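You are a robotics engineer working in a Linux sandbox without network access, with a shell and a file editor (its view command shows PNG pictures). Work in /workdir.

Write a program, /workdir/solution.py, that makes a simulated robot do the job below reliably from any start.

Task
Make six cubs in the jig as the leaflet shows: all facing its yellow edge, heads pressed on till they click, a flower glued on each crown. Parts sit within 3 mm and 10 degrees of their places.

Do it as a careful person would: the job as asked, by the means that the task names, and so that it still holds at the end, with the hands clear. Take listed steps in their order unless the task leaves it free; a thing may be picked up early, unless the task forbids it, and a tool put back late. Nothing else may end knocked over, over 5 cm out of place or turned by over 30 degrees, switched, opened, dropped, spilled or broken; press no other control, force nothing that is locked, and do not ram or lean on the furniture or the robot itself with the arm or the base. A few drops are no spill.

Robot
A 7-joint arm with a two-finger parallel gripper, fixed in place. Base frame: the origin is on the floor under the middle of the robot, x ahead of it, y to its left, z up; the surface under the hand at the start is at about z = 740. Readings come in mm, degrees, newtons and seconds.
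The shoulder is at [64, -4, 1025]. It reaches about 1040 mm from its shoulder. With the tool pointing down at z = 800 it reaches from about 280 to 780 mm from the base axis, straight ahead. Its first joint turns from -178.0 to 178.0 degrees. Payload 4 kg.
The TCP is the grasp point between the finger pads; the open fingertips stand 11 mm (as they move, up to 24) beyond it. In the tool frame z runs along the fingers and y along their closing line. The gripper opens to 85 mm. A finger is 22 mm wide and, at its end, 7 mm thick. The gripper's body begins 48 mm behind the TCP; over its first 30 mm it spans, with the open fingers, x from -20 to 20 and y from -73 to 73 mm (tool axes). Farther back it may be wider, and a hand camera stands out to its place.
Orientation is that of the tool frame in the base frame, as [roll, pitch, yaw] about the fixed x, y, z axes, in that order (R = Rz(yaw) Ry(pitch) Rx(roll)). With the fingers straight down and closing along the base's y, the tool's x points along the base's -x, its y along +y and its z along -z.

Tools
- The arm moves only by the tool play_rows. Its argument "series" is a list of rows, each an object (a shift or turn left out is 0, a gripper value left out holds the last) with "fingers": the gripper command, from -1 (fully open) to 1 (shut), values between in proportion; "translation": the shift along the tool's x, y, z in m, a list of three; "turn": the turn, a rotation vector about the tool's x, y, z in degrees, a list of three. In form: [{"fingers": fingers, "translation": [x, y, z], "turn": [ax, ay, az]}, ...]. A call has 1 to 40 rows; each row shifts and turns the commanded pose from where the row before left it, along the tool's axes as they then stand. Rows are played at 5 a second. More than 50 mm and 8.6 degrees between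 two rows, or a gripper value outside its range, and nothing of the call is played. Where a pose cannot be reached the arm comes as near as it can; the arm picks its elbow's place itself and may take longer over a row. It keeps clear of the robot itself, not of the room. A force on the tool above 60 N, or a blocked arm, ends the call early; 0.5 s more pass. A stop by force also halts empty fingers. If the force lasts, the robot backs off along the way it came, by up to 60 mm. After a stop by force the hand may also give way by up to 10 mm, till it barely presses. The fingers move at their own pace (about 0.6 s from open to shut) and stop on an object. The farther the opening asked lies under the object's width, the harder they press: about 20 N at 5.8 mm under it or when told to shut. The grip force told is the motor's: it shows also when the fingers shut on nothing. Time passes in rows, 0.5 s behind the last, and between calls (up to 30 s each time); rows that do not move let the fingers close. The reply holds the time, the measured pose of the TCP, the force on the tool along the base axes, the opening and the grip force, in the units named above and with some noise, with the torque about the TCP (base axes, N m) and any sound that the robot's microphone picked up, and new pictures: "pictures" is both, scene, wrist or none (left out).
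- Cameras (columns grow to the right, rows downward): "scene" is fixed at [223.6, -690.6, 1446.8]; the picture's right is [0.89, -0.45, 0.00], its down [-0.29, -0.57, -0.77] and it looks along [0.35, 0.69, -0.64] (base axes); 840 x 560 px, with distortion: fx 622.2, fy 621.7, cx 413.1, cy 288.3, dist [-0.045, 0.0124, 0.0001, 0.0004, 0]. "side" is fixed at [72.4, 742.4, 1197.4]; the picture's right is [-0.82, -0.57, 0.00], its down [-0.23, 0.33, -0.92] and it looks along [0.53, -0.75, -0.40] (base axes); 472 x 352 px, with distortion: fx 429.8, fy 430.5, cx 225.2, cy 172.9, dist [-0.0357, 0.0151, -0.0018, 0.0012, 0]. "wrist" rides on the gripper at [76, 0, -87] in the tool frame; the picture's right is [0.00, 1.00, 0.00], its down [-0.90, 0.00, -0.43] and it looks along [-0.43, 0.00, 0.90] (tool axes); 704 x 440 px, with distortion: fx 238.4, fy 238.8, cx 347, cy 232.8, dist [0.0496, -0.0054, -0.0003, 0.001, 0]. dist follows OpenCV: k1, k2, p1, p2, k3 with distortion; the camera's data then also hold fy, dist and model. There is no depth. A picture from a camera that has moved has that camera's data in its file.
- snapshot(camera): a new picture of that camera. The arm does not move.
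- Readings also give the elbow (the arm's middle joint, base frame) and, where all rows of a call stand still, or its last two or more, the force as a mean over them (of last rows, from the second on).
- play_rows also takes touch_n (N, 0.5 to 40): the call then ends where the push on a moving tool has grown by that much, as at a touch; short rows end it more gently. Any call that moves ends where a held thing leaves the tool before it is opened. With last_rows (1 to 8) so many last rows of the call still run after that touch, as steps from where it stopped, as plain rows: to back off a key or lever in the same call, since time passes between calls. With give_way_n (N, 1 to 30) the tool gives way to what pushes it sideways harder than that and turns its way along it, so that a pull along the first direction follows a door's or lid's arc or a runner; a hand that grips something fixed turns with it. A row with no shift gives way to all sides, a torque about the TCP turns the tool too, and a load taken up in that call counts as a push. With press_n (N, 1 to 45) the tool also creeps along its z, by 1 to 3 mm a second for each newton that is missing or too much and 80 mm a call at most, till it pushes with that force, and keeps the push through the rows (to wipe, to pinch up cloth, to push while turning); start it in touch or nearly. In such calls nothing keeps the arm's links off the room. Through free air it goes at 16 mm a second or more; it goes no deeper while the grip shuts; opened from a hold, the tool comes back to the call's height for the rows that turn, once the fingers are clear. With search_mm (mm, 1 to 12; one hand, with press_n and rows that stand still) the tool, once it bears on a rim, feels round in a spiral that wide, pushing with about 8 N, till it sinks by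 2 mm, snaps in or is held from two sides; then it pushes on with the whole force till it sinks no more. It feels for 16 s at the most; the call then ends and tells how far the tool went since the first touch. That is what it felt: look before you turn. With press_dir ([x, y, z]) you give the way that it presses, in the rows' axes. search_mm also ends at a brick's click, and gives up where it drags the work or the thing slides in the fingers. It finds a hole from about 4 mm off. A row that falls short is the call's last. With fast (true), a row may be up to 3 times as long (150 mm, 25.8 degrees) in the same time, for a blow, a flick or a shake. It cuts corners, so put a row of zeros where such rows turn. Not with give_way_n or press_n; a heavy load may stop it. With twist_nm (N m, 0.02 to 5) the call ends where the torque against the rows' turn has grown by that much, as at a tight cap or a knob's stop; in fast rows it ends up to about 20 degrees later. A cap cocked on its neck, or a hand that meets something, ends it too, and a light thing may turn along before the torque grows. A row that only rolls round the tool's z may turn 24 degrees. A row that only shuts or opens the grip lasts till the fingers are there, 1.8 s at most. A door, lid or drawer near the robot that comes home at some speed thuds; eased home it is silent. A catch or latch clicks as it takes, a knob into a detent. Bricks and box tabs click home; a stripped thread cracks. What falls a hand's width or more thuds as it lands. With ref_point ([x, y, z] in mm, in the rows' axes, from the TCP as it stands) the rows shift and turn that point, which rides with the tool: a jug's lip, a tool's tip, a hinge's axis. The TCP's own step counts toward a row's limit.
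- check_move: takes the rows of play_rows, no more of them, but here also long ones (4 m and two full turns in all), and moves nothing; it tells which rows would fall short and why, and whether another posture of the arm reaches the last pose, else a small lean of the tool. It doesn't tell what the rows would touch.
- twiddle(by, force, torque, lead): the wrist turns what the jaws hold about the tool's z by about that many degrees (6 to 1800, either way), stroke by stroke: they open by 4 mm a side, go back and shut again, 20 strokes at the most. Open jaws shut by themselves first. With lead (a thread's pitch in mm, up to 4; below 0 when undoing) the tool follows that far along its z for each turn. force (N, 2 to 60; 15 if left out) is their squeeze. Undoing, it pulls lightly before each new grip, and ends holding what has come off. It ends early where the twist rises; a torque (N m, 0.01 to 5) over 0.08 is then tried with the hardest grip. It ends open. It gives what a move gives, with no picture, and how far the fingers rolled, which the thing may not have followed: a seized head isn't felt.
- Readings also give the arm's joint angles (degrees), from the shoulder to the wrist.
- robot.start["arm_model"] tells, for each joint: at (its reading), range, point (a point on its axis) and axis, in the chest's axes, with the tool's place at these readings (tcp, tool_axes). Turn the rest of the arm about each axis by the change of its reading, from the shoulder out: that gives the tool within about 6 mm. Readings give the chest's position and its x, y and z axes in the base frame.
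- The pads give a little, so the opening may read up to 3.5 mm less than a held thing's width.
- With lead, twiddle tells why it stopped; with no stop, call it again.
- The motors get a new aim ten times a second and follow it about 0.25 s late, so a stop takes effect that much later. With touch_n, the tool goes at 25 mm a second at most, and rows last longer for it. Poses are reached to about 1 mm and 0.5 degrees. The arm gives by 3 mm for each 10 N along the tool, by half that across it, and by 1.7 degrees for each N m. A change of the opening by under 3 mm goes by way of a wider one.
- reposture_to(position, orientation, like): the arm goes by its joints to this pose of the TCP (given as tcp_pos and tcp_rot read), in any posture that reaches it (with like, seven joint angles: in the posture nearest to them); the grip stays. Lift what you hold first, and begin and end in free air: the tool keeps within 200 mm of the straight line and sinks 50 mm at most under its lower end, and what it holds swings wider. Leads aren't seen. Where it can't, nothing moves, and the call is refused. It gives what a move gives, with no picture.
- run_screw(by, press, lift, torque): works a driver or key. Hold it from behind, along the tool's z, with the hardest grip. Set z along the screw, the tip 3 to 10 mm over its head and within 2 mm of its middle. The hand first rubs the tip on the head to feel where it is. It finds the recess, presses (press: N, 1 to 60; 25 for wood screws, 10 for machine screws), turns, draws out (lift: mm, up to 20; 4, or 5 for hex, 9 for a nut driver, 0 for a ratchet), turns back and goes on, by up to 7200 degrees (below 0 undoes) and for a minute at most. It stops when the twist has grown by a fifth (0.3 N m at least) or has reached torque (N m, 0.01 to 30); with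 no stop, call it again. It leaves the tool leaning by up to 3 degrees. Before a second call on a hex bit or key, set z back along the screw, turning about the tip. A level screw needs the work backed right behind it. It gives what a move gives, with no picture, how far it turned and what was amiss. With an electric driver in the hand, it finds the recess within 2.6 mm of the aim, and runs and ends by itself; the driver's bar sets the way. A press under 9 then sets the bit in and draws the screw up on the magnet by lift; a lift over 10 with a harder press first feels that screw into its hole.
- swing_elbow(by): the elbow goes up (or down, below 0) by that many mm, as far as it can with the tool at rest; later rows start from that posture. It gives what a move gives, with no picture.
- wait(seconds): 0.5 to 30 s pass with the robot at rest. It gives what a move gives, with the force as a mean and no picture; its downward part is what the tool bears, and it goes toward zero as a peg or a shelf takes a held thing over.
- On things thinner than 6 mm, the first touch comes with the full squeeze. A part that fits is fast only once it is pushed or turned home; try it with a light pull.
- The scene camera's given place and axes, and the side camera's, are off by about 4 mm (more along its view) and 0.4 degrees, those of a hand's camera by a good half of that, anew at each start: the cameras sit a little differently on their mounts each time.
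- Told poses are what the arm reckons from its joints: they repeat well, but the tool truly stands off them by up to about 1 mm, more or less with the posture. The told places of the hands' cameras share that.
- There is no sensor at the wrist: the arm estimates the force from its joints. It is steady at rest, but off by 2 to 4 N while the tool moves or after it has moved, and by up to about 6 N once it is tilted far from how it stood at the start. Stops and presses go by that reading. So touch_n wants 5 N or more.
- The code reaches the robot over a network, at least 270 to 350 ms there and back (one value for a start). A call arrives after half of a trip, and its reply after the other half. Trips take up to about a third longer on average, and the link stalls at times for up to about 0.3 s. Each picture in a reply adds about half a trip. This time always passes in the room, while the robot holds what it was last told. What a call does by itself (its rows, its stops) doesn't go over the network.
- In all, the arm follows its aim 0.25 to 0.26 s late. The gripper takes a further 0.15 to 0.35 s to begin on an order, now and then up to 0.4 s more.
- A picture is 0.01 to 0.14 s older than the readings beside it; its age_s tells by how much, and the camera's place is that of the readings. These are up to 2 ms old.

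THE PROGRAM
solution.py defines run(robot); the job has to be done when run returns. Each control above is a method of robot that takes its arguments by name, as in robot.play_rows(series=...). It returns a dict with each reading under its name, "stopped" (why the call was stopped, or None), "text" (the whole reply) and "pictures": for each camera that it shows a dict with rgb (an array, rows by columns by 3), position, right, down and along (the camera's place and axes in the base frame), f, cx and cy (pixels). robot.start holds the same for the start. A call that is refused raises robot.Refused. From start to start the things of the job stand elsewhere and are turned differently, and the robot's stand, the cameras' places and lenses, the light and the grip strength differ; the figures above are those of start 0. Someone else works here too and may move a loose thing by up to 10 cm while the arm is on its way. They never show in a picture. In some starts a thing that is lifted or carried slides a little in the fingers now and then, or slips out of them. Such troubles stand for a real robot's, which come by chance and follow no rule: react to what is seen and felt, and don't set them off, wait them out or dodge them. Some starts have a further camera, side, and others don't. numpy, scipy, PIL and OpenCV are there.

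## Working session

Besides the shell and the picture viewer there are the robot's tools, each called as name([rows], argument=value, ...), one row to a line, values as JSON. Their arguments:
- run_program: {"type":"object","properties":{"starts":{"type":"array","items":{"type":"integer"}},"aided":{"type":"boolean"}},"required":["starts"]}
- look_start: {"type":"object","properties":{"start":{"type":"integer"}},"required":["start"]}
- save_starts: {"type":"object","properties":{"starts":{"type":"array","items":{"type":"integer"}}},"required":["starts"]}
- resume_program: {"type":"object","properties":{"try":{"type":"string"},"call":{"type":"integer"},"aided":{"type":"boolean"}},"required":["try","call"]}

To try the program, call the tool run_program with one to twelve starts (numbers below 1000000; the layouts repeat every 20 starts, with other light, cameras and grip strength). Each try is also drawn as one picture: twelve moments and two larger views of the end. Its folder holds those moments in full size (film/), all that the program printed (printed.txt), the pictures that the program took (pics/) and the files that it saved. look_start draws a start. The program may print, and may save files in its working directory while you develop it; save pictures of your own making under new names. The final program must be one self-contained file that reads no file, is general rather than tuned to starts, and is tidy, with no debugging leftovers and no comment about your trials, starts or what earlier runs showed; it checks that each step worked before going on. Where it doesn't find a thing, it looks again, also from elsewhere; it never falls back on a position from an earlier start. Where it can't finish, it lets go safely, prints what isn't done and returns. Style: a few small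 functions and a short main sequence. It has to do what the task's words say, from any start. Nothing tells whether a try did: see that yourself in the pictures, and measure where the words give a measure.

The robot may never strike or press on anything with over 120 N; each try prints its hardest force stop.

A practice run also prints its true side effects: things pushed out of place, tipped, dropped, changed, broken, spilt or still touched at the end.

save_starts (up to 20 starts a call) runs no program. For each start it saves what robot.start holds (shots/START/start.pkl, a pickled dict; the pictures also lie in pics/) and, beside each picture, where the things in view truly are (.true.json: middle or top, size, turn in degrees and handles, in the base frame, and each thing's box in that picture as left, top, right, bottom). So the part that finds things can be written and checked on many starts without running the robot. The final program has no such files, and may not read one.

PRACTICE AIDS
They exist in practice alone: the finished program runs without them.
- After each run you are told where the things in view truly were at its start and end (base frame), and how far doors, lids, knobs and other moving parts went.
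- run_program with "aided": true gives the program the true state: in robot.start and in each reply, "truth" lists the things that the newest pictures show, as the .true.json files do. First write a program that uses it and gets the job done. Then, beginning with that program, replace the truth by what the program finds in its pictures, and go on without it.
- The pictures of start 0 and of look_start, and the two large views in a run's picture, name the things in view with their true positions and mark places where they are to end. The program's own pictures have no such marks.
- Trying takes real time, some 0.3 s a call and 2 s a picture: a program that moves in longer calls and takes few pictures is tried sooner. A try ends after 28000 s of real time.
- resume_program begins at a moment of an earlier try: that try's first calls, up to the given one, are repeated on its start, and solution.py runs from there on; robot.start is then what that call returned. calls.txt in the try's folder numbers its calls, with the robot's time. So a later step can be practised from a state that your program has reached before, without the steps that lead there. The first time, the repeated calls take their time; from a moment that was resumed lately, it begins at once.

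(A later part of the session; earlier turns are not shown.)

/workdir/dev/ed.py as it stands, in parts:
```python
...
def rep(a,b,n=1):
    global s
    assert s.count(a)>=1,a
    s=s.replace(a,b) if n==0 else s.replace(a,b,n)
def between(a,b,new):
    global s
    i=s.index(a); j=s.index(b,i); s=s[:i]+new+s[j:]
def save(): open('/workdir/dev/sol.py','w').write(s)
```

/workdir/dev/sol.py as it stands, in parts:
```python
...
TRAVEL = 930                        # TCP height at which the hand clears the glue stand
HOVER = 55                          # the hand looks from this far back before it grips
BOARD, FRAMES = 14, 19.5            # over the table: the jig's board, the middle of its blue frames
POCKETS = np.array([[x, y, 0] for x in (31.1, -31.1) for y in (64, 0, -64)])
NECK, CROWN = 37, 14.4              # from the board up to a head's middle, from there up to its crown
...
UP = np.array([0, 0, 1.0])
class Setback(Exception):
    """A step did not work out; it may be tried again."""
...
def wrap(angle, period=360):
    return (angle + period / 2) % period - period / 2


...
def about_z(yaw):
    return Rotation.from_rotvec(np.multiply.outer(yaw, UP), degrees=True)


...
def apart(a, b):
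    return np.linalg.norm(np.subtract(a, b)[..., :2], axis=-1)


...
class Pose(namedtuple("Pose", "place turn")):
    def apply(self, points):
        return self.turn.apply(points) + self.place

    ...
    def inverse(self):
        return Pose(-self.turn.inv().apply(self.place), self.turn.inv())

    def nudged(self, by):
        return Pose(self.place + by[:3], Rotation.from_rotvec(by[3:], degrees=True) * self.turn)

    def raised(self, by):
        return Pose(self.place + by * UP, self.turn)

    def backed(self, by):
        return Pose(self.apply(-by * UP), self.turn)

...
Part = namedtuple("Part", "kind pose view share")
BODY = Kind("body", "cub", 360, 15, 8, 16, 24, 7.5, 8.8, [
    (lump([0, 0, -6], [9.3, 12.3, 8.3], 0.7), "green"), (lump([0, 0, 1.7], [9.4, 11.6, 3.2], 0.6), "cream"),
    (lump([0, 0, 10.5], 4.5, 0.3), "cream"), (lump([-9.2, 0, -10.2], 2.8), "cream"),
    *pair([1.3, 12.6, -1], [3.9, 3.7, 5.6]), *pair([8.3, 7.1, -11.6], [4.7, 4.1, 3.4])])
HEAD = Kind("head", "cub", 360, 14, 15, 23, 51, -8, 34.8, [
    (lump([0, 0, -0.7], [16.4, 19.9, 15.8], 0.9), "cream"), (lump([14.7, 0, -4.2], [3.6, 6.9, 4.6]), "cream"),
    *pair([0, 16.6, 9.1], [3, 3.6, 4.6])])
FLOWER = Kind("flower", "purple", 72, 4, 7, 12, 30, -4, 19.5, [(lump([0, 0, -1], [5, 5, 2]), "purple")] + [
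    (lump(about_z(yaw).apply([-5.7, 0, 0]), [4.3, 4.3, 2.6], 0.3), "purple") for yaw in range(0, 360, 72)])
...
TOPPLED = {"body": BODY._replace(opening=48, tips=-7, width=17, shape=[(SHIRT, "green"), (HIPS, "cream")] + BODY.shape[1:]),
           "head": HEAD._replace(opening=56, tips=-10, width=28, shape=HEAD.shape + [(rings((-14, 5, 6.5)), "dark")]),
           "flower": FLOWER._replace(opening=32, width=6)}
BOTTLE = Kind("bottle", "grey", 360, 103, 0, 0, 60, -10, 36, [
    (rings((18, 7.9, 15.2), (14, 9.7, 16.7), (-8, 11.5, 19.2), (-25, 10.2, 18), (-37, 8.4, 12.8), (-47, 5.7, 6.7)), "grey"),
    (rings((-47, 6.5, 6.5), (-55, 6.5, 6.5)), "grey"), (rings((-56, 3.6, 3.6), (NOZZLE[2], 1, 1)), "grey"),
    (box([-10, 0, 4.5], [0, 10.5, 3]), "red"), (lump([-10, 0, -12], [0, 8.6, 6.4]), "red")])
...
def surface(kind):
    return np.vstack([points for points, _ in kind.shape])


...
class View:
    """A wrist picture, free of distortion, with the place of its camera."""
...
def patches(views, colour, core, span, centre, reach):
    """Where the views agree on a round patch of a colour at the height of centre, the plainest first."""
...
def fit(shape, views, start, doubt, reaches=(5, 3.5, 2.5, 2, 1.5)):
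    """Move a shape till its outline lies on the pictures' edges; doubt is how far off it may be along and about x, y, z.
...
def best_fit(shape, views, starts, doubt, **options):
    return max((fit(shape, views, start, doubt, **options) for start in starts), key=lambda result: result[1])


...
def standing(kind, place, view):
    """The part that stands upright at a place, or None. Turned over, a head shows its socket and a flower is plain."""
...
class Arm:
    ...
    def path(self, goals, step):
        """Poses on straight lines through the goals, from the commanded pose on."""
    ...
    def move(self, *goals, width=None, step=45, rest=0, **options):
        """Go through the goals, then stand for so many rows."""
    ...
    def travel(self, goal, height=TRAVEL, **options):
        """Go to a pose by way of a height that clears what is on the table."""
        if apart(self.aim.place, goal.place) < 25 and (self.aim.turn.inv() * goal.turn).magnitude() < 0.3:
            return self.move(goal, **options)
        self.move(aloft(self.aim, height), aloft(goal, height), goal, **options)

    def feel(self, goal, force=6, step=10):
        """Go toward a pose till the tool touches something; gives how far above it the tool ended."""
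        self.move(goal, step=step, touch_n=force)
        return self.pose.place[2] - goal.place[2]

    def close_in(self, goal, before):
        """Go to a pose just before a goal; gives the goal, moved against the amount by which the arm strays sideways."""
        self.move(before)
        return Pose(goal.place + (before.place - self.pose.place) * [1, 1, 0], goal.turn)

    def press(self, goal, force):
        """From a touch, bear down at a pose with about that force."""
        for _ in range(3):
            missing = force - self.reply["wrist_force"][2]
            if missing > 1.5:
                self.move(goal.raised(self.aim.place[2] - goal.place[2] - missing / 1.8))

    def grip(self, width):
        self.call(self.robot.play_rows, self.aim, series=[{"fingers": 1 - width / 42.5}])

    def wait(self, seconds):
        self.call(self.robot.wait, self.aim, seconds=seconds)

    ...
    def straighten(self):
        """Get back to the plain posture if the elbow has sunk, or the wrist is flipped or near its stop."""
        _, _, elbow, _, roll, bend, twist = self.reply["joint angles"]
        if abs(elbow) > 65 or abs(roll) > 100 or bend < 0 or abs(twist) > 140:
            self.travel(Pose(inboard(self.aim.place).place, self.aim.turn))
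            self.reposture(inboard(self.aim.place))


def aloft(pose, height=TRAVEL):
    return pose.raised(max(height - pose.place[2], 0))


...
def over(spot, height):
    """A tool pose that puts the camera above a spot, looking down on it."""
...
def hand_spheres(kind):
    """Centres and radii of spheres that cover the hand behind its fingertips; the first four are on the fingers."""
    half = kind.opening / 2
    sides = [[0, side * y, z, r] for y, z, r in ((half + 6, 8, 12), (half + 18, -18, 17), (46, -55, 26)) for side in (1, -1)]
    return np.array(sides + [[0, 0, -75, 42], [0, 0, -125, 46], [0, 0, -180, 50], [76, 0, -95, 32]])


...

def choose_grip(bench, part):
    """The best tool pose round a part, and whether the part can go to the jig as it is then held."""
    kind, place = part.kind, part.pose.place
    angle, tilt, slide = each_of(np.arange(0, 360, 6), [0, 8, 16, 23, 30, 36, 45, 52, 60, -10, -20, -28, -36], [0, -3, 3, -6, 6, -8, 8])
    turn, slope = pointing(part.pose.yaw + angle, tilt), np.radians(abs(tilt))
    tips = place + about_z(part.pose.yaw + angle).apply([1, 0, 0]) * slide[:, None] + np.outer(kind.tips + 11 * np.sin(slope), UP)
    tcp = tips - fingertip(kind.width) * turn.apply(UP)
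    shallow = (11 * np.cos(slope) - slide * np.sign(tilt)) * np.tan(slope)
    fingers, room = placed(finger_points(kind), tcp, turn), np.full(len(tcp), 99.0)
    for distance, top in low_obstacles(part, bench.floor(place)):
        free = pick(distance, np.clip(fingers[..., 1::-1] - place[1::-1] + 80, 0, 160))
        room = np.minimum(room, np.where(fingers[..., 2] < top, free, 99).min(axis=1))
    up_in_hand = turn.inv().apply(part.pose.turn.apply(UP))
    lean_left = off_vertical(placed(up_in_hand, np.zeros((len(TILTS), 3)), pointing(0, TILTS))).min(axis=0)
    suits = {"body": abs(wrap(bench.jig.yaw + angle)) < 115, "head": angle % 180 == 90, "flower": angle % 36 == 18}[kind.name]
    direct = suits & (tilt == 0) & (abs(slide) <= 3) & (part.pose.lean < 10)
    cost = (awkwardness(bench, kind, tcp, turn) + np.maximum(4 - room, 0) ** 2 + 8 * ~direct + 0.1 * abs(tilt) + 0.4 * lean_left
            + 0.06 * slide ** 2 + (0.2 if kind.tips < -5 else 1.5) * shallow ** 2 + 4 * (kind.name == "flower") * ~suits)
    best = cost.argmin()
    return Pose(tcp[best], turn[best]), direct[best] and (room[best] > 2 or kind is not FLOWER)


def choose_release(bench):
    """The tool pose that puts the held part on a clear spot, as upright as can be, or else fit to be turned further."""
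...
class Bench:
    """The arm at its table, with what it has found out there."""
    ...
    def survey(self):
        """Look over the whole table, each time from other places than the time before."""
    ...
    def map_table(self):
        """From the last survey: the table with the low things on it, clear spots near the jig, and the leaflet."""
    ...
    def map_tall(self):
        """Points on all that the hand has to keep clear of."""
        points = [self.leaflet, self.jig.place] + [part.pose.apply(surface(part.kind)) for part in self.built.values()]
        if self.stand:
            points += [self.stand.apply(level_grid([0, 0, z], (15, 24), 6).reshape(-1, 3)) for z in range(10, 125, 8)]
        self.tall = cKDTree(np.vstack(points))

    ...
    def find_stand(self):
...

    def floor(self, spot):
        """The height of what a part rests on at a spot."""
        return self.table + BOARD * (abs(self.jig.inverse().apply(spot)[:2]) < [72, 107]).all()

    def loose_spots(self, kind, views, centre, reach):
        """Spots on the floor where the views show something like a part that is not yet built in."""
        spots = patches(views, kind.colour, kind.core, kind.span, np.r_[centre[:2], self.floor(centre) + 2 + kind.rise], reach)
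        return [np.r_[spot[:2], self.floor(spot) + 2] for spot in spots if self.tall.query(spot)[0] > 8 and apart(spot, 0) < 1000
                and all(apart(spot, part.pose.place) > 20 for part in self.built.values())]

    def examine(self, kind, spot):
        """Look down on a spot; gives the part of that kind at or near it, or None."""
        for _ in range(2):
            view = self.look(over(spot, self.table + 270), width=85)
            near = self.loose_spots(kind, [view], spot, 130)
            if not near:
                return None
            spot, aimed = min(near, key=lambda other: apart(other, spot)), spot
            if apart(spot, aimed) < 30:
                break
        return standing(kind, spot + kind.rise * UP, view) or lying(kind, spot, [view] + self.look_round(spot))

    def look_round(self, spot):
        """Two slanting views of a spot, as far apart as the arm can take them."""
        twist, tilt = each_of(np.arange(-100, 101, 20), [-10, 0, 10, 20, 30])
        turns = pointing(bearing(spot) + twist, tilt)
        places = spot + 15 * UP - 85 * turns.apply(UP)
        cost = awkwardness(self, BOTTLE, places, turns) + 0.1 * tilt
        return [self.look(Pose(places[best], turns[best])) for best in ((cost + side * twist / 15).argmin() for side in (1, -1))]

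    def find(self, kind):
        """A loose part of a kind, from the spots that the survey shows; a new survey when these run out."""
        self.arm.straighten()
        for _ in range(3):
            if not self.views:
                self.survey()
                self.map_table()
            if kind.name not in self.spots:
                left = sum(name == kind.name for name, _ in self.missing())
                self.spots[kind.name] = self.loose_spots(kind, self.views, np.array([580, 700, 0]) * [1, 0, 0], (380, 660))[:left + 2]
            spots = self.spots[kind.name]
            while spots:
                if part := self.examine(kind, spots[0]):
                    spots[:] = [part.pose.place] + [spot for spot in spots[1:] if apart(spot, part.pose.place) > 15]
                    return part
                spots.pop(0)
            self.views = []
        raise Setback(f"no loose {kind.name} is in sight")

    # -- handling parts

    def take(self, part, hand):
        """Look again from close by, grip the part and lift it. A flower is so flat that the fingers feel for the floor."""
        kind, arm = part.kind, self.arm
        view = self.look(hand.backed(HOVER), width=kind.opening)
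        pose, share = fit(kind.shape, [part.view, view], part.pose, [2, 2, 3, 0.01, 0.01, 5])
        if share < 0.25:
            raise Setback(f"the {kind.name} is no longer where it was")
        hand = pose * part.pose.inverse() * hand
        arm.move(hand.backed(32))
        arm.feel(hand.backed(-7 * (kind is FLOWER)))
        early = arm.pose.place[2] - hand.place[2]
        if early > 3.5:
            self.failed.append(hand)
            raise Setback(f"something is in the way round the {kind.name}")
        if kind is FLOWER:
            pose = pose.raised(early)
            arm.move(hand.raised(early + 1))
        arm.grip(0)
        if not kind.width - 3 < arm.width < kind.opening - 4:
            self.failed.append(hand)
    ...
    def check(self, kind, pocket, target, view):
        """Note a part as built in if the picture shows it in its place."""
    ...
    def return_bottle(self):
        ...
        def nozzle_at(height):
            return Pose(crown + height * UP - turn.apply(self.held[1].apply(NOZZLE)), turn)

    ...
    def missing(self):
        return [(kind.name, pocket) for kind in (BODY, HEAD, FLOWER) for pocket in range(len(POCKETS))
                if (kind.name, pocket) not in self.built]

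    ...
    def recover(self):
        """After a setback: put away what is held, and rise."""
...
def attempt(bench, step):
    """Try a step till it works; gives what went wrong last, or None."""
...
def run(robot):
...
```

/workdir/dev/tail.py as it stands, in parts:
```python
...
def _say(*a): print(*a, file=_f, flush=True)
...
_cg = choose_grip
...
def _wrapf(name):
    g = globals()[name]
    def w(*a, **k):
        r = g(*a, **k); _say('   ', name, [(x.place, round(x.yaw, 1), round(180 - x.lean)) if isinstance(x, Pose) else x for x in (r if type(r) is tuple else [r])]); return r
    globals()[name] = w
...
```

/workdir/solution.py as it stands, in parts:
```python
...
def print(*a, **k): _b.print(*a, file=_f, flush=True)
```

```bash
cd /workdir/dev; sed -n 800,1100p sol.py; echo ------; cat tail.py; echo ------; cat x2.py; echo -----; cat mk.py; cat ed.py; cat f.sh
```

```text
            pose = pose.raised(early)
            arm.move(hand.raised(early + 1))
        arm.grip(0)
        if not kind.width - 3 < arm.width < kind.opening - 4:
            self.failed.append(hand)
            raise Setback(f"the fingers missed the {kind.name}")
        place, turn = arm.pose.inverse() * pose
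        self.held = kind, Pose(place * [1, 0, 1], turn)
        self.spots[kind.name].pop(0)
        arm.move(arm.aim.raised(25), step=10)

    def carry(self, hand, **options):
        """Bring the held thing to a tool pose, no higher than it takes to clear what stands on the way."""
        kind, held = self.held
        centres, radii = hand_spheres(kind)
        load = held.apply(surface(kind)[::7])
        way = np.array([pose.apply(np.vstack([centres, load])) - pose.place[2] * UP for pose in self.arm.path([hand], 12)])
        height, radii = self.table + 42 - way[..., 2].min(), np.r_[radii.ravel(), 0 * load[:, 0]]
        while height < TRAVEL + 40 and (self.tall.query(way + height * UP, distance_upper_bound=70)[0] - radii).min() < 12:
            height += 8
        self.arm.travel(hand, height, step=35, **options)

    def see_held(self):
        """From the newest picture: how the held thing sits in the fingers."""
        kind, held = self.held
        view, pose = View(self.arm.reply, self.tint, self.mount), self.arm.pose * held
        if kind is BOTTLE:
            starts = [pose * Pose(np.array([0.4 * lean, 0, 0]), Rotation.from_euler("y", lean, degrees=True))
                      for lean in range(-10, 11, 5)]
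            pose, share = best_fit(kind.shape, [view], starts, [3, 2, 1.5, 4, 5, 6], reaches=(6, 4, 3, 2, 1.5, 1.5))
        else:
            pose, share = fit(kind.shape, [view], pose, [2, 2, 0.3, 0.5, 0.5, 5])
        if self.arm.width < kind.width - 3 or share < 0.2:
            raise Setback(f"the {kind.name} is not in the fingers as it was")
        self.held = kind, self.arm.pose.inverse() * pose

    def line_up(self, target, above):
        """Bring the held thing above its target and look at it; gives the tool pose that puts it there."""
        self.carry((target * self.held[1].inverse()).raised(above), rest=2, pictures="wrist")
        self.see_held()
        return target * self.held[1].inverse()

    def let_go(self):
        """Open the fingers, draw back and look."""
        self.arm.grip(self.arm.width + 11)
        self.held = None
        return self.look(self.arm.aim.backed(40), step=20)

    def set_down(self):
        """Stand the held part on a clear spot."""
        kind, held = self.held
        for spot in self.clearings:
            yaw = bearing(spot) - self.arm.pose.yaw + (self.arm.pose * held).yaw
            hands = [Pose(spot + kind.rise * UP, about_z(yaw + twist)) * held.inverse() for twist in (0, -45, 45, -80, 80, -110, 110)]
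            hand = min(hands, key=lambda pose: stretch(*pose) + stretch(*pose.backed(40)))
            self.carry(hand.raised(25))
            if self.arm.feel(hand.raised(-4), force=5) < 11:
                self.let_go()
                return self.spots[kind.name].insert(0, spot)
        raise Setback("no spot is clear")

    def fetch(self, kind):
        """A part and a grip on it that suits the jig. One that lies awkwardly is first moved to a clear spot."""
        for _ in range(3):
            part = self.find(kind)
            hand, direct = choose_grip(part, self.table, self.jig.yaw, self.tall, self.failed)
            if direct:
                return part, hand
            self.take(part, hand)
            self.set_down()
        raise Setback(f"no good grip on a {kind.name}")

    def check(self, kind, pocket, target, view):
        """Note a part as built in if the picture shows it in its place."""
        turned = Pose(target.place, about_z(target.yaw + 180))
        pose, share = best_fit(kind.shape, [view], [target, turned], [3, 3, 0.3, 0.5, 0.5, 8])
        if share < 0.22 or apart(pose.place, target.place) > 2.5 or abs(wrap(pose.yaw - target.yaw, kind.symmetry)) > 8:
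            raise Setback(f"the {kind.name} does not sit as it should")
        self.built[kind.name, pocket] = Part(kind, Pose(pose.place, about_z(pose.yaw)), None)
        self.map_tall()

    def add_body(self, pocket):
        target = Pose(self.jig.apply(POCKETS[pocket] + [-1, 0, BOARD - FRAMES + BODY.rise]), self.jig.turn)
        self.take(*self.fetch(BODY))
        hand = self.line_up(target, 25)
        self.arm.move(hand.raised(13))
        self.arm.feel(hand.raised(-1), force=5)
        self.check(BODY, pocket, target, self.let_go())

    def add_head(self, pocket):
        target = Pose(np.r_[self.built["body", pocket].pose.place[:2], self.table + BOARD + NECK], self.jig.turn)
        self.take(*self.fetch(HEAD))
        hand = self.line_up(target, 30)
        self.arm.move(hand.raised(14))
        self.arm.feel(hand.raised(-3), force=10, step=2.5)
        if "snap" not in str(self.arm.reply.get("heard")):
            raise Setback("the head did not click")
        self.check(HEAD, pocket, target, self.let_go())

    # -- glue

    def take_bottle(self):
        """Grip the bottle by its narrow sides, with the camera on the side of its label, and lift it out."""
        arm = self.arm
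        grip = Pose(BOTTLE.rise * UP, pointing(180, -27)).backed(12)
        front = (self.stand * grip).backed(170)
        arm.travel(Pose(front.place, pointing(bearing(front.place), 15)), width=BOTTLE.opening)
        arm.reposture(front, elbow=45 if wrap(self.stand.yaw - bearing(self.stand.place)) > 5 else -45)
        view = self.look((self.stand * grip).backed(HOVER))
        stand, share = fit(STAND, [view], self.stand, [5, 5, 0.3, 0.01, 0.01, 5], reaches=(9, 6, 4, 2.5, 1.5))
        if share < 0.25:
            raise Setback("the glue is no longer where it was")
        self.stand = stand
        if arm.feel(stand * grip) > 2.5:
            raise Setback("something is in the way round the bottle")
        arm.grip(32)
        if not BOTTLE.width - 3 < arm.width < BOTTLE.width + 4:
            raise Setback("the fingers missed the bottle")
        self.held = BOTTLE, arm.pose.inverse() * stand.raised(BOTTLE.rise)
        arm.move(arm.aim.raised(90), step=15)

    def return_bottle(self):
        arm = self.arm
        self.look(self.stand.raised(BOTTLE.rise + 90) * self.held[1].inverse(), height=self.table + 205)
        self.see_held()
        hand = self.stand.raised(BOTTLE.rise) * self.held[1].inverse()
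        arm.move(hand.raised(45))
        if arm.feel(hand.raised(-2), force=5) > 10:
            raise Setback("the bottle does not go into its stand")
        arm.grip(BOTTLE.opening)
        self.held = None
        arm.move(arm.aim.backed(170))

    def dab(self, pocket, crown):
        """Take the bottle, touch a crown with its nozzle and put it back."""
        arm = self.arm
        self.take_bottle()
        turn = pointing(bearing(crown) + np.copysign(165, arm.reply["joint angles"][6]), -27)

        def nozzle_at(height):
            return Pose(crown + height * UP - turn.apply(self.held[1].apply(NOZZLE)), turn)

        self.look(nozzle_at(40), height=self.table + 205)
        self.see_held()
        arm.move(nozzle_at(8))
        self.dabbed[pocket] = arm.reply["time_s"]
        if abs(arm.feel(nozzle_at(-6), force=5, step=2.5) - 6) > 4.5:
            raise Setback("the nozzle did not meet the crown")
        self.return_bottle()

    def add_flower(self, pocket):
        arm, head = self.arm, self.built["head", pocket].pose
        crown = head.place + CROWN * UP
        part, hand = self.fetch(FLOWER)
        if arm.reply["time_s"] > self.dabbed.get(pocket, -FRESH) + FRESH:
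            self.dab(pocket, crown)
            arm.reposture(inboard(hand.place))
        self.take(part, hand)
        yaw = self.jig.yaw + 72 * round(wrap((arm.pose * self.held[1]).yaw - arm.pose.yaw - self.jig.yaw) / 72)
        target = Pose(crown + FLOWER.rise * UP, about_z(yaw))
        hand = self.line_up(target, 25)
        arm.move(hand.raised(8))
        arm.feel(hand.raised(-5), force=5)
        arm.press(10)
        arm.wait(HOLD)
        before, _ = fit(HEAD.shape, [self.look(hand)], head, [1, 1, 1, 0.01, 0.01, 1])
        after, _ = fit(HEAD.shape, [self.look(hand.raised(4))], before.raised(2), [0.05, 0.05, 5, 0.01, 0.01, 0.01])
        arm.feel(hand.raised(-1), force=5)
        if after.place[2] - before.place[2] < 1.8:
            del self.dabbed[pocket]
            raise Setback("the flower did not stick")
        self.check(FLOWER, pocket, target, self.let_go())

    # -- the order of things

    def missing(self):
        return [(kind.name, pocket) for kind in (BODY, HEAD, FLOWER) for pocket in range(len(POCKETS))
                if (kind.name, pocket) not in self.built]

    def add_next(self):
        name, pocket = self.missing()[0]
        if pocket == 0 and name != "body" and name not in self.spots:
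            self.survey()
            self.map_table()
        {"body": self.add_body, "head": self.add_head, "flower": self.add_flower}[name](pocket)

    def recover(self):
        """After a setback: put away what is held, and rise."""
        arm = self.arm
        if self.held and arm.width > self.held[0].width - 3:
            self.return_bottle() if self.held[0] is BOTTLE else self.set_down()
        self.held = None
        arm.move(arm.aim.backed(HOVER), width=min(arm.width + 4, 85), step=20)


def attempt(bench, step):
    """Try a step till it works; gives what went wrong last, or None."""
    trouble = None
    for _ in range(6):
        try:
            if trouble:
                bench.recover()
            return step()
        except Setback as setback:
            trouble = setback
    return trouble


def run(robot):
    bench = Bench(robot)
    trouble = attempt(bench, bench.get_bearings)
    while bench.missing() and not trouble:
        trouble = attempt(bench, bench.add_next)
    attempt(bench, bench.recover)
    if trouble:
        print(f"Stopped: {trouble}. Not done:", ", ".join(f"{name} {pocket + 1}" for name, pocket in bench.missing()))
------


# ================================================================ DEBUG TAIL (development only)
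import pickle as _pickle, traceback as _tb, sys as _sys, os as _os, time as _time
np.set_printoptions(suppress=True, precision=1, linewidth=220)
_f = open('dbg.txt', 'w'); _S = dict(n=0, t=0, crops=[], log=[], truth=[], sheet=0)
def _say(*a): print(*a, file=_f, flush=True)
_KN = {'stopped','text','time_s','tcp_pos','tcp_rot','wrist_force','wrist_torque','width','gripper_force','joint angles','elbow','chest position','chest axes','truth','pictures','arm_model',"joints allow a turn about the tool's z of"}
class _Robot:
    def __init__(s, r): s._r = r; s.start = r.start; s.Refused = r.Refused
    def __getattr__(s, name):
        def call(**k):
            try: r = getattr(s._r, name)(**k)
            except s._r.Refused as e:
                _say('  REFUSED', name, e); print('REFUSED', name, str(e)[:150]); raise
            _S['n'] += 1; _S['t'] = r.get('time_s', 0)
            if name == 'check_move': return r
            fr = _sys._getframe(1); st = []
            while fr and fr.f_code.co_name not in ('run', 'attempt'):
                if not fr.f_code.co_name.startswith('_') and fr.f_code.co_name not in ('call', 'move', 'travel', '<listcomp>'): st.append(fr.f_code.co_name)
                fr = fr.f_back
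            _say(f"{_S['n']} t{r['time_s']:.0f} {'<'.join(st[:3])} n{len(k.get('series', []))}", np.array(r['tcp_pos']), np.array(r['tcp_rot']).round(), 'F', np.array(r['wrist_force']).round(), 'w', r['width'], r['gripper_force'], 'q', [int(x) for x in r['joint angles']], ('STOP' if 'as much as was asked' in r['stopped'] else r['stopped'][:60]) if r['stopped'] else '', {a: b for a, b in r.items() if a not in _KN and a != 'mean force' and not a.startswith('stopped')} or '')
            _watch(r)
            if r.get('pictures'):
                _S['truth'] = r.get('truth', [])
                d = {a: b for a, b in r.items() if a not in ('arm_model', 'pictures')}
                d['pictures'] = {c: {**p, 'rgb': cv2.imencode('.png', p['rgb'])[1]} for c, p in r['pictures'].items()}
                d['n'] = _S['n']; d['where'] = st
                with open('pics.pkl', 'ab') as g: _pickle.dump(d, g)
            return r
        return call
def _watch(r):
    T = Pose(np.array(r['tcp_pos']), Rotation.from_euler('xyz', r['tcp_rot'], degrees=True))
    if r['gripper_force'] > 3 and r['width'] > 3:
        for t in r.get('truth', []):
            p = T.inverse().apply(t['centre'])
            if np.linalg.norm(p - [0, 0, 22]) < 18: _say('      held', t['name'][-4:], p, 'tilt', t['tilt'], 'rel yaw', round(wrap(t['yaw'] - 90 - T.yaw)))
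    if r.get('heard') and 'snap' not in str(r['heard']): print(f"{_S['n']}: heard", r['heard'])
_cg = choose_grip
def choose_grip(part, table, *a):
    hand, direct = _cg(part, table, *a); c = part.pose.place; g = level_grid([*c[:2], table + 10], 80, 1)
    im = cv2.resize(part.view.sample(part.view.rgb[:, :, ::-1].copy(), g).astype(np.uint8), (322, 322), interpolation=cv2.INTER_CUBIC)
    for (d, _), col in zip(low_obstacles(part, table), ((0, 0, 255), (255, 0, 0))):
        cv2.drawContours(im, cv2.findContours((cv2.resize(d, (322, 322)) < 0).astype(np.uint8), cv2.RETR_LIST, cv2.CHAIN_APPROX_NONE)[0], -1, col, 1)
    for p in hand.apply(finger_points(part.kind)):
        if p[2] < table + 38: cv2.circle(im, (int((p[1] - c[1] + 80.5) * 2), int((p[0] - c[0] + 80.5) * 2)), 1, (0, 255, 255) if p[2] < table + 17 else (255, 160, 0), -1)
    im = im[51:271, 51:271].copy(); cv2.putText(im, f"{_S['n']} t{180 - hand.lean:.0f} {'D' if direct else ''}", (2, 14), 0, .5, (0, 0, 0), 2)
    _G.append(im); c = _G + [im * 0] * (-len(_G) % 8); cv2.imwrite('grips.jpg', np.vstack([np.hstack(c[i:i + 8]) for i in range(0, len(c), 8)]))
    return hand, direct
_G = []
def _flush():
    c = _S['crops']
    if c:
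        while len(c) % 10: c.append(c[0] * 0)
        cv2.imwrite(f"fit_{_S['sheet']}.jpg", np.vstack([np.hstack(c[i:i + 10]) for i in range(0, len(c), 10)])); _S['sheet'] += 1; _S['crops'] = []
def _report(shape, views, res, who):
    pose, share = res; v = views[-1]; allp = np.vstack([p for p, _ in shape]); c = pose.apply(allp.mean(0)); rad = np.linalg.norm(allp - allp.mean(0), axis=1).max() + 9
    u = v.project(c); k = 90 / (rad * v.focal[0] / np.linalg.norm(c - v.origin)); M = np.array([[k, 0, 90 - k * u[0]], [0, k, 90 - k * u[1]]])
    im = cv2.warpAffine(v.rgb[:, :, ::-1].astype(np.uint8), M, (180, 180), flags=cv2.INTER_CUBIC)
    for p in v.project(pose.apply(outline(shape, pose, v)[0]))[::2]: cv2.circle(im, tuple(int(x) for x in np.clip((M @ [*p, 1]) * 8, -9999, 9999)), 5, (0, 0, 255), -1, cv2.LINE_AA, 3)
    cv2.putText(im, f"{_S['n']} {who} {share:.2f}", (2, 12), 0, .42, (255, 0, 0)); _S['crops'].append(im)
    if len(_S['crops']) >= 60: _flush()
    name = next((K.name for K in (BODY, HEAD, FLOWER, BOTTLE) if K.shape is shape), 'glue'); T = [t for t in _S['truth'] if name in t['name'] and apart(t['centre'], pose.place) < 20]; tr = ''
    if T:
        t = min(T, key=lambda t: np.linalg.norm(t['centre'] - pose.place))
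        tr = f"| true {t['centre']} yaw {wrap(t['yaw'] - 90):.0f} tilt {t['tilt']} err {pose.apply([0 if name == 'flower' else 1.1, 0, 0]) - t['centre']} {wrap(pose.yaw - t['yaw'] + 90, 72 if name == 'flower' else 360):.0f}"
    _say(f"    fit {who} {name} {pose.place} yaw {pose.yaw:.1f} lean {pose.lean:.1f} share {share:.2f} {tr}")
_fit, _best = fit, best_fit
def fit(shape, views, *a, **k):
    r = _fit(shape, views, *a, **k); who = _sys._getframe(1).f_code.co_name
    if not who.startswith('<'): _report(shape, views, r, who)
    return r
def best_fit(shape, views, *a, **k):
    r = _best(shape, views, *a, **k); _report(shape, views, r, _sys._getframe(1).f_code.co_name); return r
def _wrapf(name):
    g = globals()[name]
    def w(*a, **k):
        r = g(*a, **k); _say('   ', name, [(x.place, round(x.yaw, 1), round(180 - x.lean)) if isinstance(x, Pose) else x for x in (r if type(r) is tuple else [r])]); return r
    globals()[name] = w
for _n in ('choose_grip', 'calibrate', 'colour_cast', 'find_jig'): _wrapf(_n)
def _init(s, *a):
    Exception.__init__(s, *a); _say('  SETBACK', *a); print(f"{_S['n']}:", str(a[0])[:70])
Setback.__init__ = _init
_run = run
def run(robot):
    t = _time.time()
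    try: _run(_Robot(robot))
    except Exception: _say(_tb.format_exc()); print(_tb.format_exc()[-600:])
    _flush(); print('calls', _S['n'], 'time', _S['t'], 'real', round(_time.time() - t))
------

def _run(robot):
    b = Bench(robot); b.get_bearings(); arm = b.arm
    rng = np.random.default_rng(int(abs(b.jig.place[1]) * 10)); used = []
    for kind in (FLOWER, BODY, HEAD):
        for i in range(6):
            try:
                part = b.find(kind)
                hand, _ = choose_grip(part, b.table, b.jig.yaw + rng.uniform(0, 360), b.tall, b.failed)
                b.take(part, hand)
                spot = about_z(-50 + 20 * i + 7 * (kind is BODY) - 7 * (kind is HEAD)).apply([370 + 25 * (kind is FLOWER), 0, 0]) + [0, 0, b.table]
                tilt = rng.choice([45, -25]); side = rng.choice([-90, 90])
                b.carry(Pose(spot + [0, 0, rng.uniform(70, 130)], pointing(bearing(spot) + side, tilt)))
                arm.grip(60); b.held = None; arm.wait(1.5); arm.move(arm.aim.raised(100)); arm.straighten()
                b.look(over(spot, b.table + 270), width=85)
                T = [t for t in arm.reply['truth'] if kind.name in t['name']]
                t = min(T, key=lambda t: apart(t['centre'], spot) - 60 * (t['tilt'] > 15)); c = np.array(t['centre'])
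                _say('DROP', kind.name, round(apart(c, spot)), c, t['tilt'], t['yaw'])
                if t['tilt'] > 10 and 300 < apart(c, 0) < 700:
                    b.look(over(c, b.table + 270)); _say('SAMPLE', _S['n'], kind.name, t['centre'], t['tilt'], t['yaw'])
                    for a in (-60, 60):
                        b.look(Pose(c + [0, 0, 80], pointing(bearing(c) + a)), height=850)
            except Setback:
                try: b.recover()
                except Setback: pass
import builtins as _b
def print(*a, **k): _b.print(*a, file=_f, flush=True)
-----
import sys
s=open('/workdir/dev/sol.py').read()
if 'final' not in sys.argv: s+=open('/workdir/dev/tail.py').read()
for f in sys.argv[1:]:
    if f.endswith('.py'): s+=open('/workdir/dev/'+f).read()
open('/workdir/solution.py','w').write(s)
s=open('/workdir/dev/sol.py').read()
def rep(a,b,n=1):
    global s
    assert s.count(a)>=1,a
    s=s.replace(a,b) if n==0 else s.replace(a,b,n)
def between(a,b,new):
    global s
    i=s.index(a); j=s.index(b,i); s=s[:i]+new+s[j:]
def save(): open('/workdir/dev/sol.py','w').write(s)
#!/bin/bash
awk -v a=$2 -v b=$3 '/^[0-9]+ t/{n=$1} n>=a&&n<=b' /workdir/runs/$1/dbg.txt | sed -E 's/np.float64//g; s/np\.//g; s/array//g; s/ q \[[^]]*\]//; s/ +/ /g; s/<add_next//; s/\[ /[/g; s/\.( |\])/\1/g' | cut -c1-${4:-170}
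```

```bash
cd /workdir/dev; cat > e1.py <<'EOF'
from ed import *
import ed
between('    def floor(self, spot):', '    def look_round(self, spot):', '''    def floor(self, spot):
        """The height of what a part rests on at a spot."""
        return self.table + BOARD * (abs(self.jig.inverse().apply(spot)[:2]) < [72, 107]).all()

    def loose_spots(self, kind, views, centre, reach):
        """Where the views show something like a part that is not yet built in; centre gives the floor's height."""
        spots = patches(views, kind.colour, kind.core, kind.span, centre + (2 + kind.rise) * UP, reach)
        return [np.r_[spot[:2], self.floor(spot)] for spot in spots if self.tall.query(spot)[0] > 8 and apart(spot, 0) < 1000
                and all(apart(spot, part.pose.place) > 20 for part in self.built.values())]

    def examine(self, kind, spot):
        """Look down on a spot; gives the part of that kind at or near it, or None."""
        for _ in range(2):
            view = self.look(over(spot, self.table + 270), width=85)
            near = self.loose_spots(kind, [view], np.r_[spot[:2], self.floor(spot)], 130)
            if not near:
                return None
            spot, aimed = min(near, key=lambda other: apart(other, spot)), spot
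            if apart(spot, aimed) < 30:
                break
        return standing(kind, spot + (2 + kind.rise) * UP, view) or lying(kind, spot + 2 * UP, [view] + self.look_round(spot))

''')
between('    def find(self, kind):', '    # -- glue', '''    def find(self, kind):
        """A loose part of a kind from the spots that the survey shows, any on the jig first; a new survey when they run out."""
        self.arm.straighten()
        for _ in range(3):
            if not self.views:
                self.survey()
                self.find_stand()
                self.map_table()
            if kind.name not in self.spots:
                left = sum(name == kind.name for name, _ in self.missing())
                seen = self.loose_spots(kind, self.views, np.array([580, 0, self.table]), (380, 660))
                self.spots[kind.name] = sorted(seen[:left + 2], key=lambda spot: -spot[2])
            spots = self.spots[kind.name]
            while spots:
                if part := self.examine(kind, spots[0]):
                    spots[:] = [part.pose.place] + [spot for spot in spots[1:] if apart(spot, part.pose.place) > 15]
                    return part
                spots.pop(0)
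            self.views = []
        raise Setback(f"no loose {kind.name} is in sight")

    # -- handling parts

    def take(self, part, hand):
        """Look again from close by, grip the part and lift it. A flower is so flat that the fingers feel for the floor."""
        kind, arm = part.kind, self.arm
        view = self.look(aloft(hand.backed(HOVER), hand.place[2] + 45), width=kind.opening)
        pose, share = fit(kind.shape, [part.view, view], part.pose, [2, 2, 3, 0.01, 0.01, 5])
        if share < 0.55 * part.share:
            raise Setback(f"the {kind.name} is no longer where it was")
        hand = pose * part.pose.inverse() * hand
        goal, flat = arm.close_in(hand, hand.raised(32)), kind.name == "flower" and abs(pose.lean - 90) > 60
        early = arm.feel(goal.raised(-7 * flat)) - 7 * flat
        if early > 3.5:
            self.failed.append(hand)
            raise Setback(f"something is in the way round the {kind.name}")
        if flat:
            pose = pose.raised(early)
            arm.move(hand.raised(early + 1))
        arm.grip(0)
        if not kind.width - 3 < arm.width < kind.opening - 4:
            self.failed.append(hand)
            raise Setback(f"the fingers missed the {kind.name}")
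        place, turn = arm.pose.inverse() * pose
        self.held = kind, Pose(place * [1, 0, 1], turn)
        self.spots[kind.name].pop(0)
        arm.move(arm.aim.raised(25), step=10)

    def carry(self, hand, **options):
        """Bring the held thing to a tool pose, no higher than it takes to clear what stands on the way."""
        kind, held = self.held
        load = held.apply(surface(kind)[::7])
        centres, radii = np.hsplit(np.vstack([hand_spheres(kind), np.c_[load, np.zeros(len(load))]]), [3])
        way = np.array([pose.apply(centres) - pose.place[2] * UP for pose in self.arm.path([hand], 12)])
        height = self.table + 42 - (way[..., 2] - radii.T).min()
        while height < TRAVEL + 40 and (self.tall.query(way + height * UP, distance_upper_bound=70)[0] - radii.T).min() < 12:
            height += 8
        self.arm.travel(hand, height, step=35, **options)

    def see_held(self):
        """From the newest picture: how the held thing sits in the fingers."""
        kind, held = self.held
        view, pose = View(self.arm.reply, self.tint, self.mount), self.arm.pose * held
        if kind is BOTTLE:
            starts = [pose * Pose(np.array([0.4 * lean, 0, 0]), Rotation.from_euler("y", lean, degrees=True))
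                      for lean in range(-10, 11, 5)]
            pose, share = best_fit(kind.shape, [view], starts, [3, 2, 1.5, 4, 5, 6], reaches=(6, 4, 3, 2, 1.5, 1.5))
        else:
            starts = [pose.nudged([0, 0, 0, 0, 0, yaw]) for yaw in ((0, -10, 10) if kind is BODY else (0,))]
            pose, share = best_fit(kind.shape, [view], starts, [2, 2, 0.3, 0.5, 0.5, 5])
        if self.arm.width < kind.width - 3 or share < (0.1 if kind is HEAD else 0.2):
            raise Setback(f"the {kind.name} is not in the fingers as it was")
        self.held = kind, self.arm.pose.inverse() * pose

    def line_up(self, target, gap):
        """Bring the held part over its target, look at it and come down to a gap; gives the tool pose that puts it there."""
        self.carry((target * self.held[1].inverse()).raised(gap + 15), rest=2, pictures="wrist")
        self.see_held()
        hand = target * self.held[1].inverse()
        return self.arm.close_in(hand, hand.raised(gap))

    def let_go(self):
        """Open the fingers, draw back and look."""
        self.arm.grip(self.arm.width + 11)
        self.held = None
        return self.look(self.arm.aim.backed(40), step=20)

    def set_down(self):
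        """Put the held part on a clear spot, as upright as the hand can turn it."""
        kind, held = self.held
        hand = choose_release(self)
        self.carry(hand.raised(25))
        if self.arm.feel(hand.raised(-8), force=5, step=4) > 18:
            self.failed.append(hand)
            raise Setback("the spot is not clear")
        self.spots.setdefault(kind.name, []).insert(0, (hand * held).place)
        self.let_go()

    def fetch(self, kind):
        """A part and a grip on it that suits the jig. One that has toppled or stands awkwardly is first put on a clear spot."""
        for _ in range(8):
            part = self.find(kind)
            hand, direct = choose_grip(self, part)
            if direct:
                return part, hand
            self.take(part, hand)
            self.set_down()
        raise Setback(f"no good grip on a {kind.name}")

    def leave(self, kind, pocket, target):
        """Let go of a part and note it as built in; tells whether it is seen to sit in its place."""
        self.built[kind.name, pocket] = Part(kind, target, None, 0)
        self.map_tall()
        starts = [target, Pose(target.place, about_z(target.yaw + 180))]
        for look in (self.let_go, lambda: self.look(over(target.place, self.table + 250), width=85)):
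            pose, share = best_fit(kind.shape, [look()], starts, [3, 3, 0.3, 0.5, 0.5, 8])
            if share > 0.22 and apart(pose.place, target.place) < 2.5 and abs(wrap(pose.yaw - target.yaw, kind.symmetry)) < 8:
                self.built[kind.name, pocket] = Part(kind, Pose(pose.place, about_z(pose.yaw)), None, share)
                return True
        return False

    def add_body(self, pocket):
        target = Pose(self.jig.apply(POCKETS[pocket] + [-1, 0, BOARD - FRAMES + BODY.rise]), self.jig.turn)
        self.take(*self.fetch(BODY))
        hand = self.line_up(target, 12)
        if self.arm.feel(hand.raised(-2), force=5) > 6:
            self.views = []
            raise Setback("the body does not go into its pocket")
        if not self.leave(BODY, pocket, target):
            del self.built["body", pocket]
            self.map_tall()
            self.spots["body"].insert(0, target.place)
            raise Setback("the body does not sit as it should")

    def add_head(self, pocket):
        target = Pose(np.r_[self.built["body", pocket].pose.place[:2], self.table + BOARD + NECK], self.jig.turn)
        self.take(*self.fetch(HEAD))
        hand = self.line_up(target, 14)
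        for depth in (3, 7):
            self.arm.feel(hand.raised(-depth), force=10, step=2.5)
            if "snap" in str(self.arm.reply.get("heard")):
                return self.leave(HEAD, pocket, target)
        raise Setback("the head did not click")

''')
rep('''        if share < 0.25:
            raise Setback("the glue is no longer where it was")''', '''        if share < 0.25:
            self.views = []
            raise Setback("the glue is no longer where it was")''')
rep('''        arm.move(nozzle_at(8))
        self.dabbed[pocket] = arm.reply["time_s"]
        if abs(arm.feel(nozzle_at(-6), force=5, step=2.5) - 6) > 4.5:''', '''        goal = arm.close_in(nozzle_at(-6), nozzle_at(8))
        self.dabbed[pocket] = arm.reply["time_s"]
        if abs(arm.feel(goal, force=5, step=2.5) - 6) > 4.5:''')
rep('''        hand = self.line_up(target, 25)
        arm.move(hand.raised(8))
        arm.feel(hand.raised(-5), force=5)
        arm.press(10)''', '''        hand = self.line_up(target, 9)
        arm.feel(hand.raised(-5), force=5)
        arm.press(hand, 10)''')
rep('''        self.check(FLOWER, pocket, target, self.let_go())''', '''        self.leave(FLOWER, pocket, target)''')
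rep('''        if pocket == 0 and name != "body" and name not in self.spots:
            self.survey()
            self.map_table()
''', '''        if self.spots and name not in self.spots:
            self.views = []
''')
between('    def recover(self):', 'def attempt(', '''    def recover(self):
        """Put away what is held, and rise. If it has slipped out, the table has to be surveyed again."""
        arm = self.arm
        arm.wait(0.5)
        if self.held and arm.width < self.held[0].width - 3:
            self.held, self.views = None, []
        if self.held:
            self.return_bottle() if self.held[0] is BOTTLE else self.set_down()
        arm.grip(min(arm.width + 6, 85))
        arm.move(aloft(arm.aim.backed(HOVER)), step=25)


''')
between('def run(robot):', '    if trouble:\n        print', '''def run(robot):
    bench = Bench(robot)
    trouble = attempt(bench, bench.get_bearings)
    while bench.missing() and not trouble:
        trouble = attempt(bench, bench.add_next)
    attempt(bench, bench.recover)
    for (name, pocket), part in bench.built.items():
        if not part.share:
            print(f"The {name} in place {pocket + 1} is fixed on, but does not seem to sit right.")
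''')
save()

t=open('tail.py').read()
t=t.replace('''def choose_grip(part, table, *a):
    hand, direct = _cg(part, table, *a); c = part.pose.place;''','''def choose_grip(bench, part):
    table = bench.floor(part.pose.place); hand, direct = _cg(bench, part); c = part.pose.place;''')
t=t.replace("for K in (BODY, HEAD, FLOWER, BOTTLE) if","for K in (BODY, HEAD, FLOWER, BOTTLE, *TOPPLED.values()) if")
t=t.replace("for _n in ('choose_grip', 'calibrate', 'colour_cast', 'find_jig'): _wrapf(_n)","""for _n in ('choose_grip', 'choose_release', 'calibrate', 'colour_cast', 'find_jig'): _wrapf(_n)
_ly = lying
def lying(kind, *a):
    r = _ly(kind, *a); _say('    LYING', kind.name, r and (r.pose.place, round(r.pose.lean), round(r.share, 2))); return r""")
t=t.replace("(r if type(r) is tuple else [r])","(r if type(r) is tuple else [r])")
open('tail.py','w').write(t)
EOF
python e1.py; python mk.py; python -m pyflakes sol.py 2>&1 | head; python -c "import runpy; runpy.run_path('/workdir/solution.py')"; ls /tmp/dry; ls ../runs | tail -20; for s in 8 10 11 16 17 18; do tail -1 ../runs/020_start$s/calls.txt; grep DROP ../runs/020_start$s/dbg.txt | awk '{print $2, $(NF-1)}' | tr '\n' ';'; echo; done
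```

```text
python3.13: No module named pyflakes
dbg.txt
pics.pkl
018_start14
018_start15
018_start16
018_start17
018_start18
018_start24
018_start7
018_start8
019_start10
019_start11
019_start16
019_start17
019_start18
019_start8
020_start10
020_start11
020_start16
020_start17
020_start18
020_start8
252 713.2 s play_rows
flower 90;flower 180;flower 0;flower 0;flower 0;body 0;body 0;body 0;body 131;head 180;head 180;head 0;head 77;head 180;
271 773.1 s play_rows
flower 180;flower 180;flower 0;flower 180;flower 180;body 0;body 107;body 0;body 49;body 107;body 107;head 0;head 107;head 146;head 180;head 180;head 123;
280 816.5 s play_rows
flower 0;flower 180;flower 180;flower 0;flower 180;flower 180;body 0;body 0;body 0;body 113;body 113;body 113;head 123;head 0;head 180;head 0;head 108;head 108;
257 727.7 s play_rows
flower 0;flower 0;flower 180;flower 0;flower 0;flower 0;body 71;body 0;body 0;body 0;body 107;body 107;head 123;head 91;head 123;head 123;head 123;head 123;
272 755.1 s play_rows
flower 0;flower 90;flower 180;flower 180;flower 0;body 71;body 107;body 0;body 113;body 71;body 71;head 0;head 91;head 0;head 180;head 180;head 110;
267 765.5 s play_rows
flower 180;flower 180;flower 180;flower 0;flower 0;body 0;body 107;body 107;body 71;body 0;body 107;head 123;head 108;head 108;head 123;head 123;head 0;
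```

```bash
cd /workdir/dev; cat > lint.py <<'EOF'
import ast,builtins,sys,symtable
src=open('sol.py').read()
top=symtable.symtable(src,'sol','exec')
g={s.get_name() for s in top.get_symbols() if s.is_assigned() or s.is_imported() or s.is_namespace()}
used=set()
def walk(t):
    for s in t.get_symbols():
        if s.is_referenced() and (s.is_global() or t is top):
            used.add(s.get_name())
            if s.get_name() not in g and not hasattr(builtins,s.get_name()): print('undefined',t.get_name(),s.get_name())
    for c in t.get_children(): walk(c)
walk(top)
print('unused',g-used)
tree=ast.parse(src)
attrs={n.attr for n in ast.walk(tree) if isinstance(n,ast.Attribute)}
for c in tree.body:
    if isinstance(c,ast.ClassDef):
        for f in c.body:
            if isinstance(f,ast.FunctionDef) and f.name not in attrs and not f.name.startswith('__'): print('unused method',c.name,f.name)
defs={f.name for c in tree.body if isinstance(c,ast.ClassDef) for f in c.body if isinstance(f,ast.FunctionDef)}
sets={n.attr for n in ast.walk(tree) if isinstance(n,ast.Attribute) and isinstance(n.ctx,ast.Store)}
for n in ast.walk(tree):
    if isinstance(n,ast.Attribute) and isinstance(n.value,ast.Name) and n.value.id in('self','arm','bench') and n.attr not in defs|sets|{'turn','place'}: print('unknown attr',n.attr,n.lineno)
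print(max(map(len,src.splitlines())),len(src.splitlines()))
EOF
python lint.py
```

```text
unused {'run'}
136 1029
```

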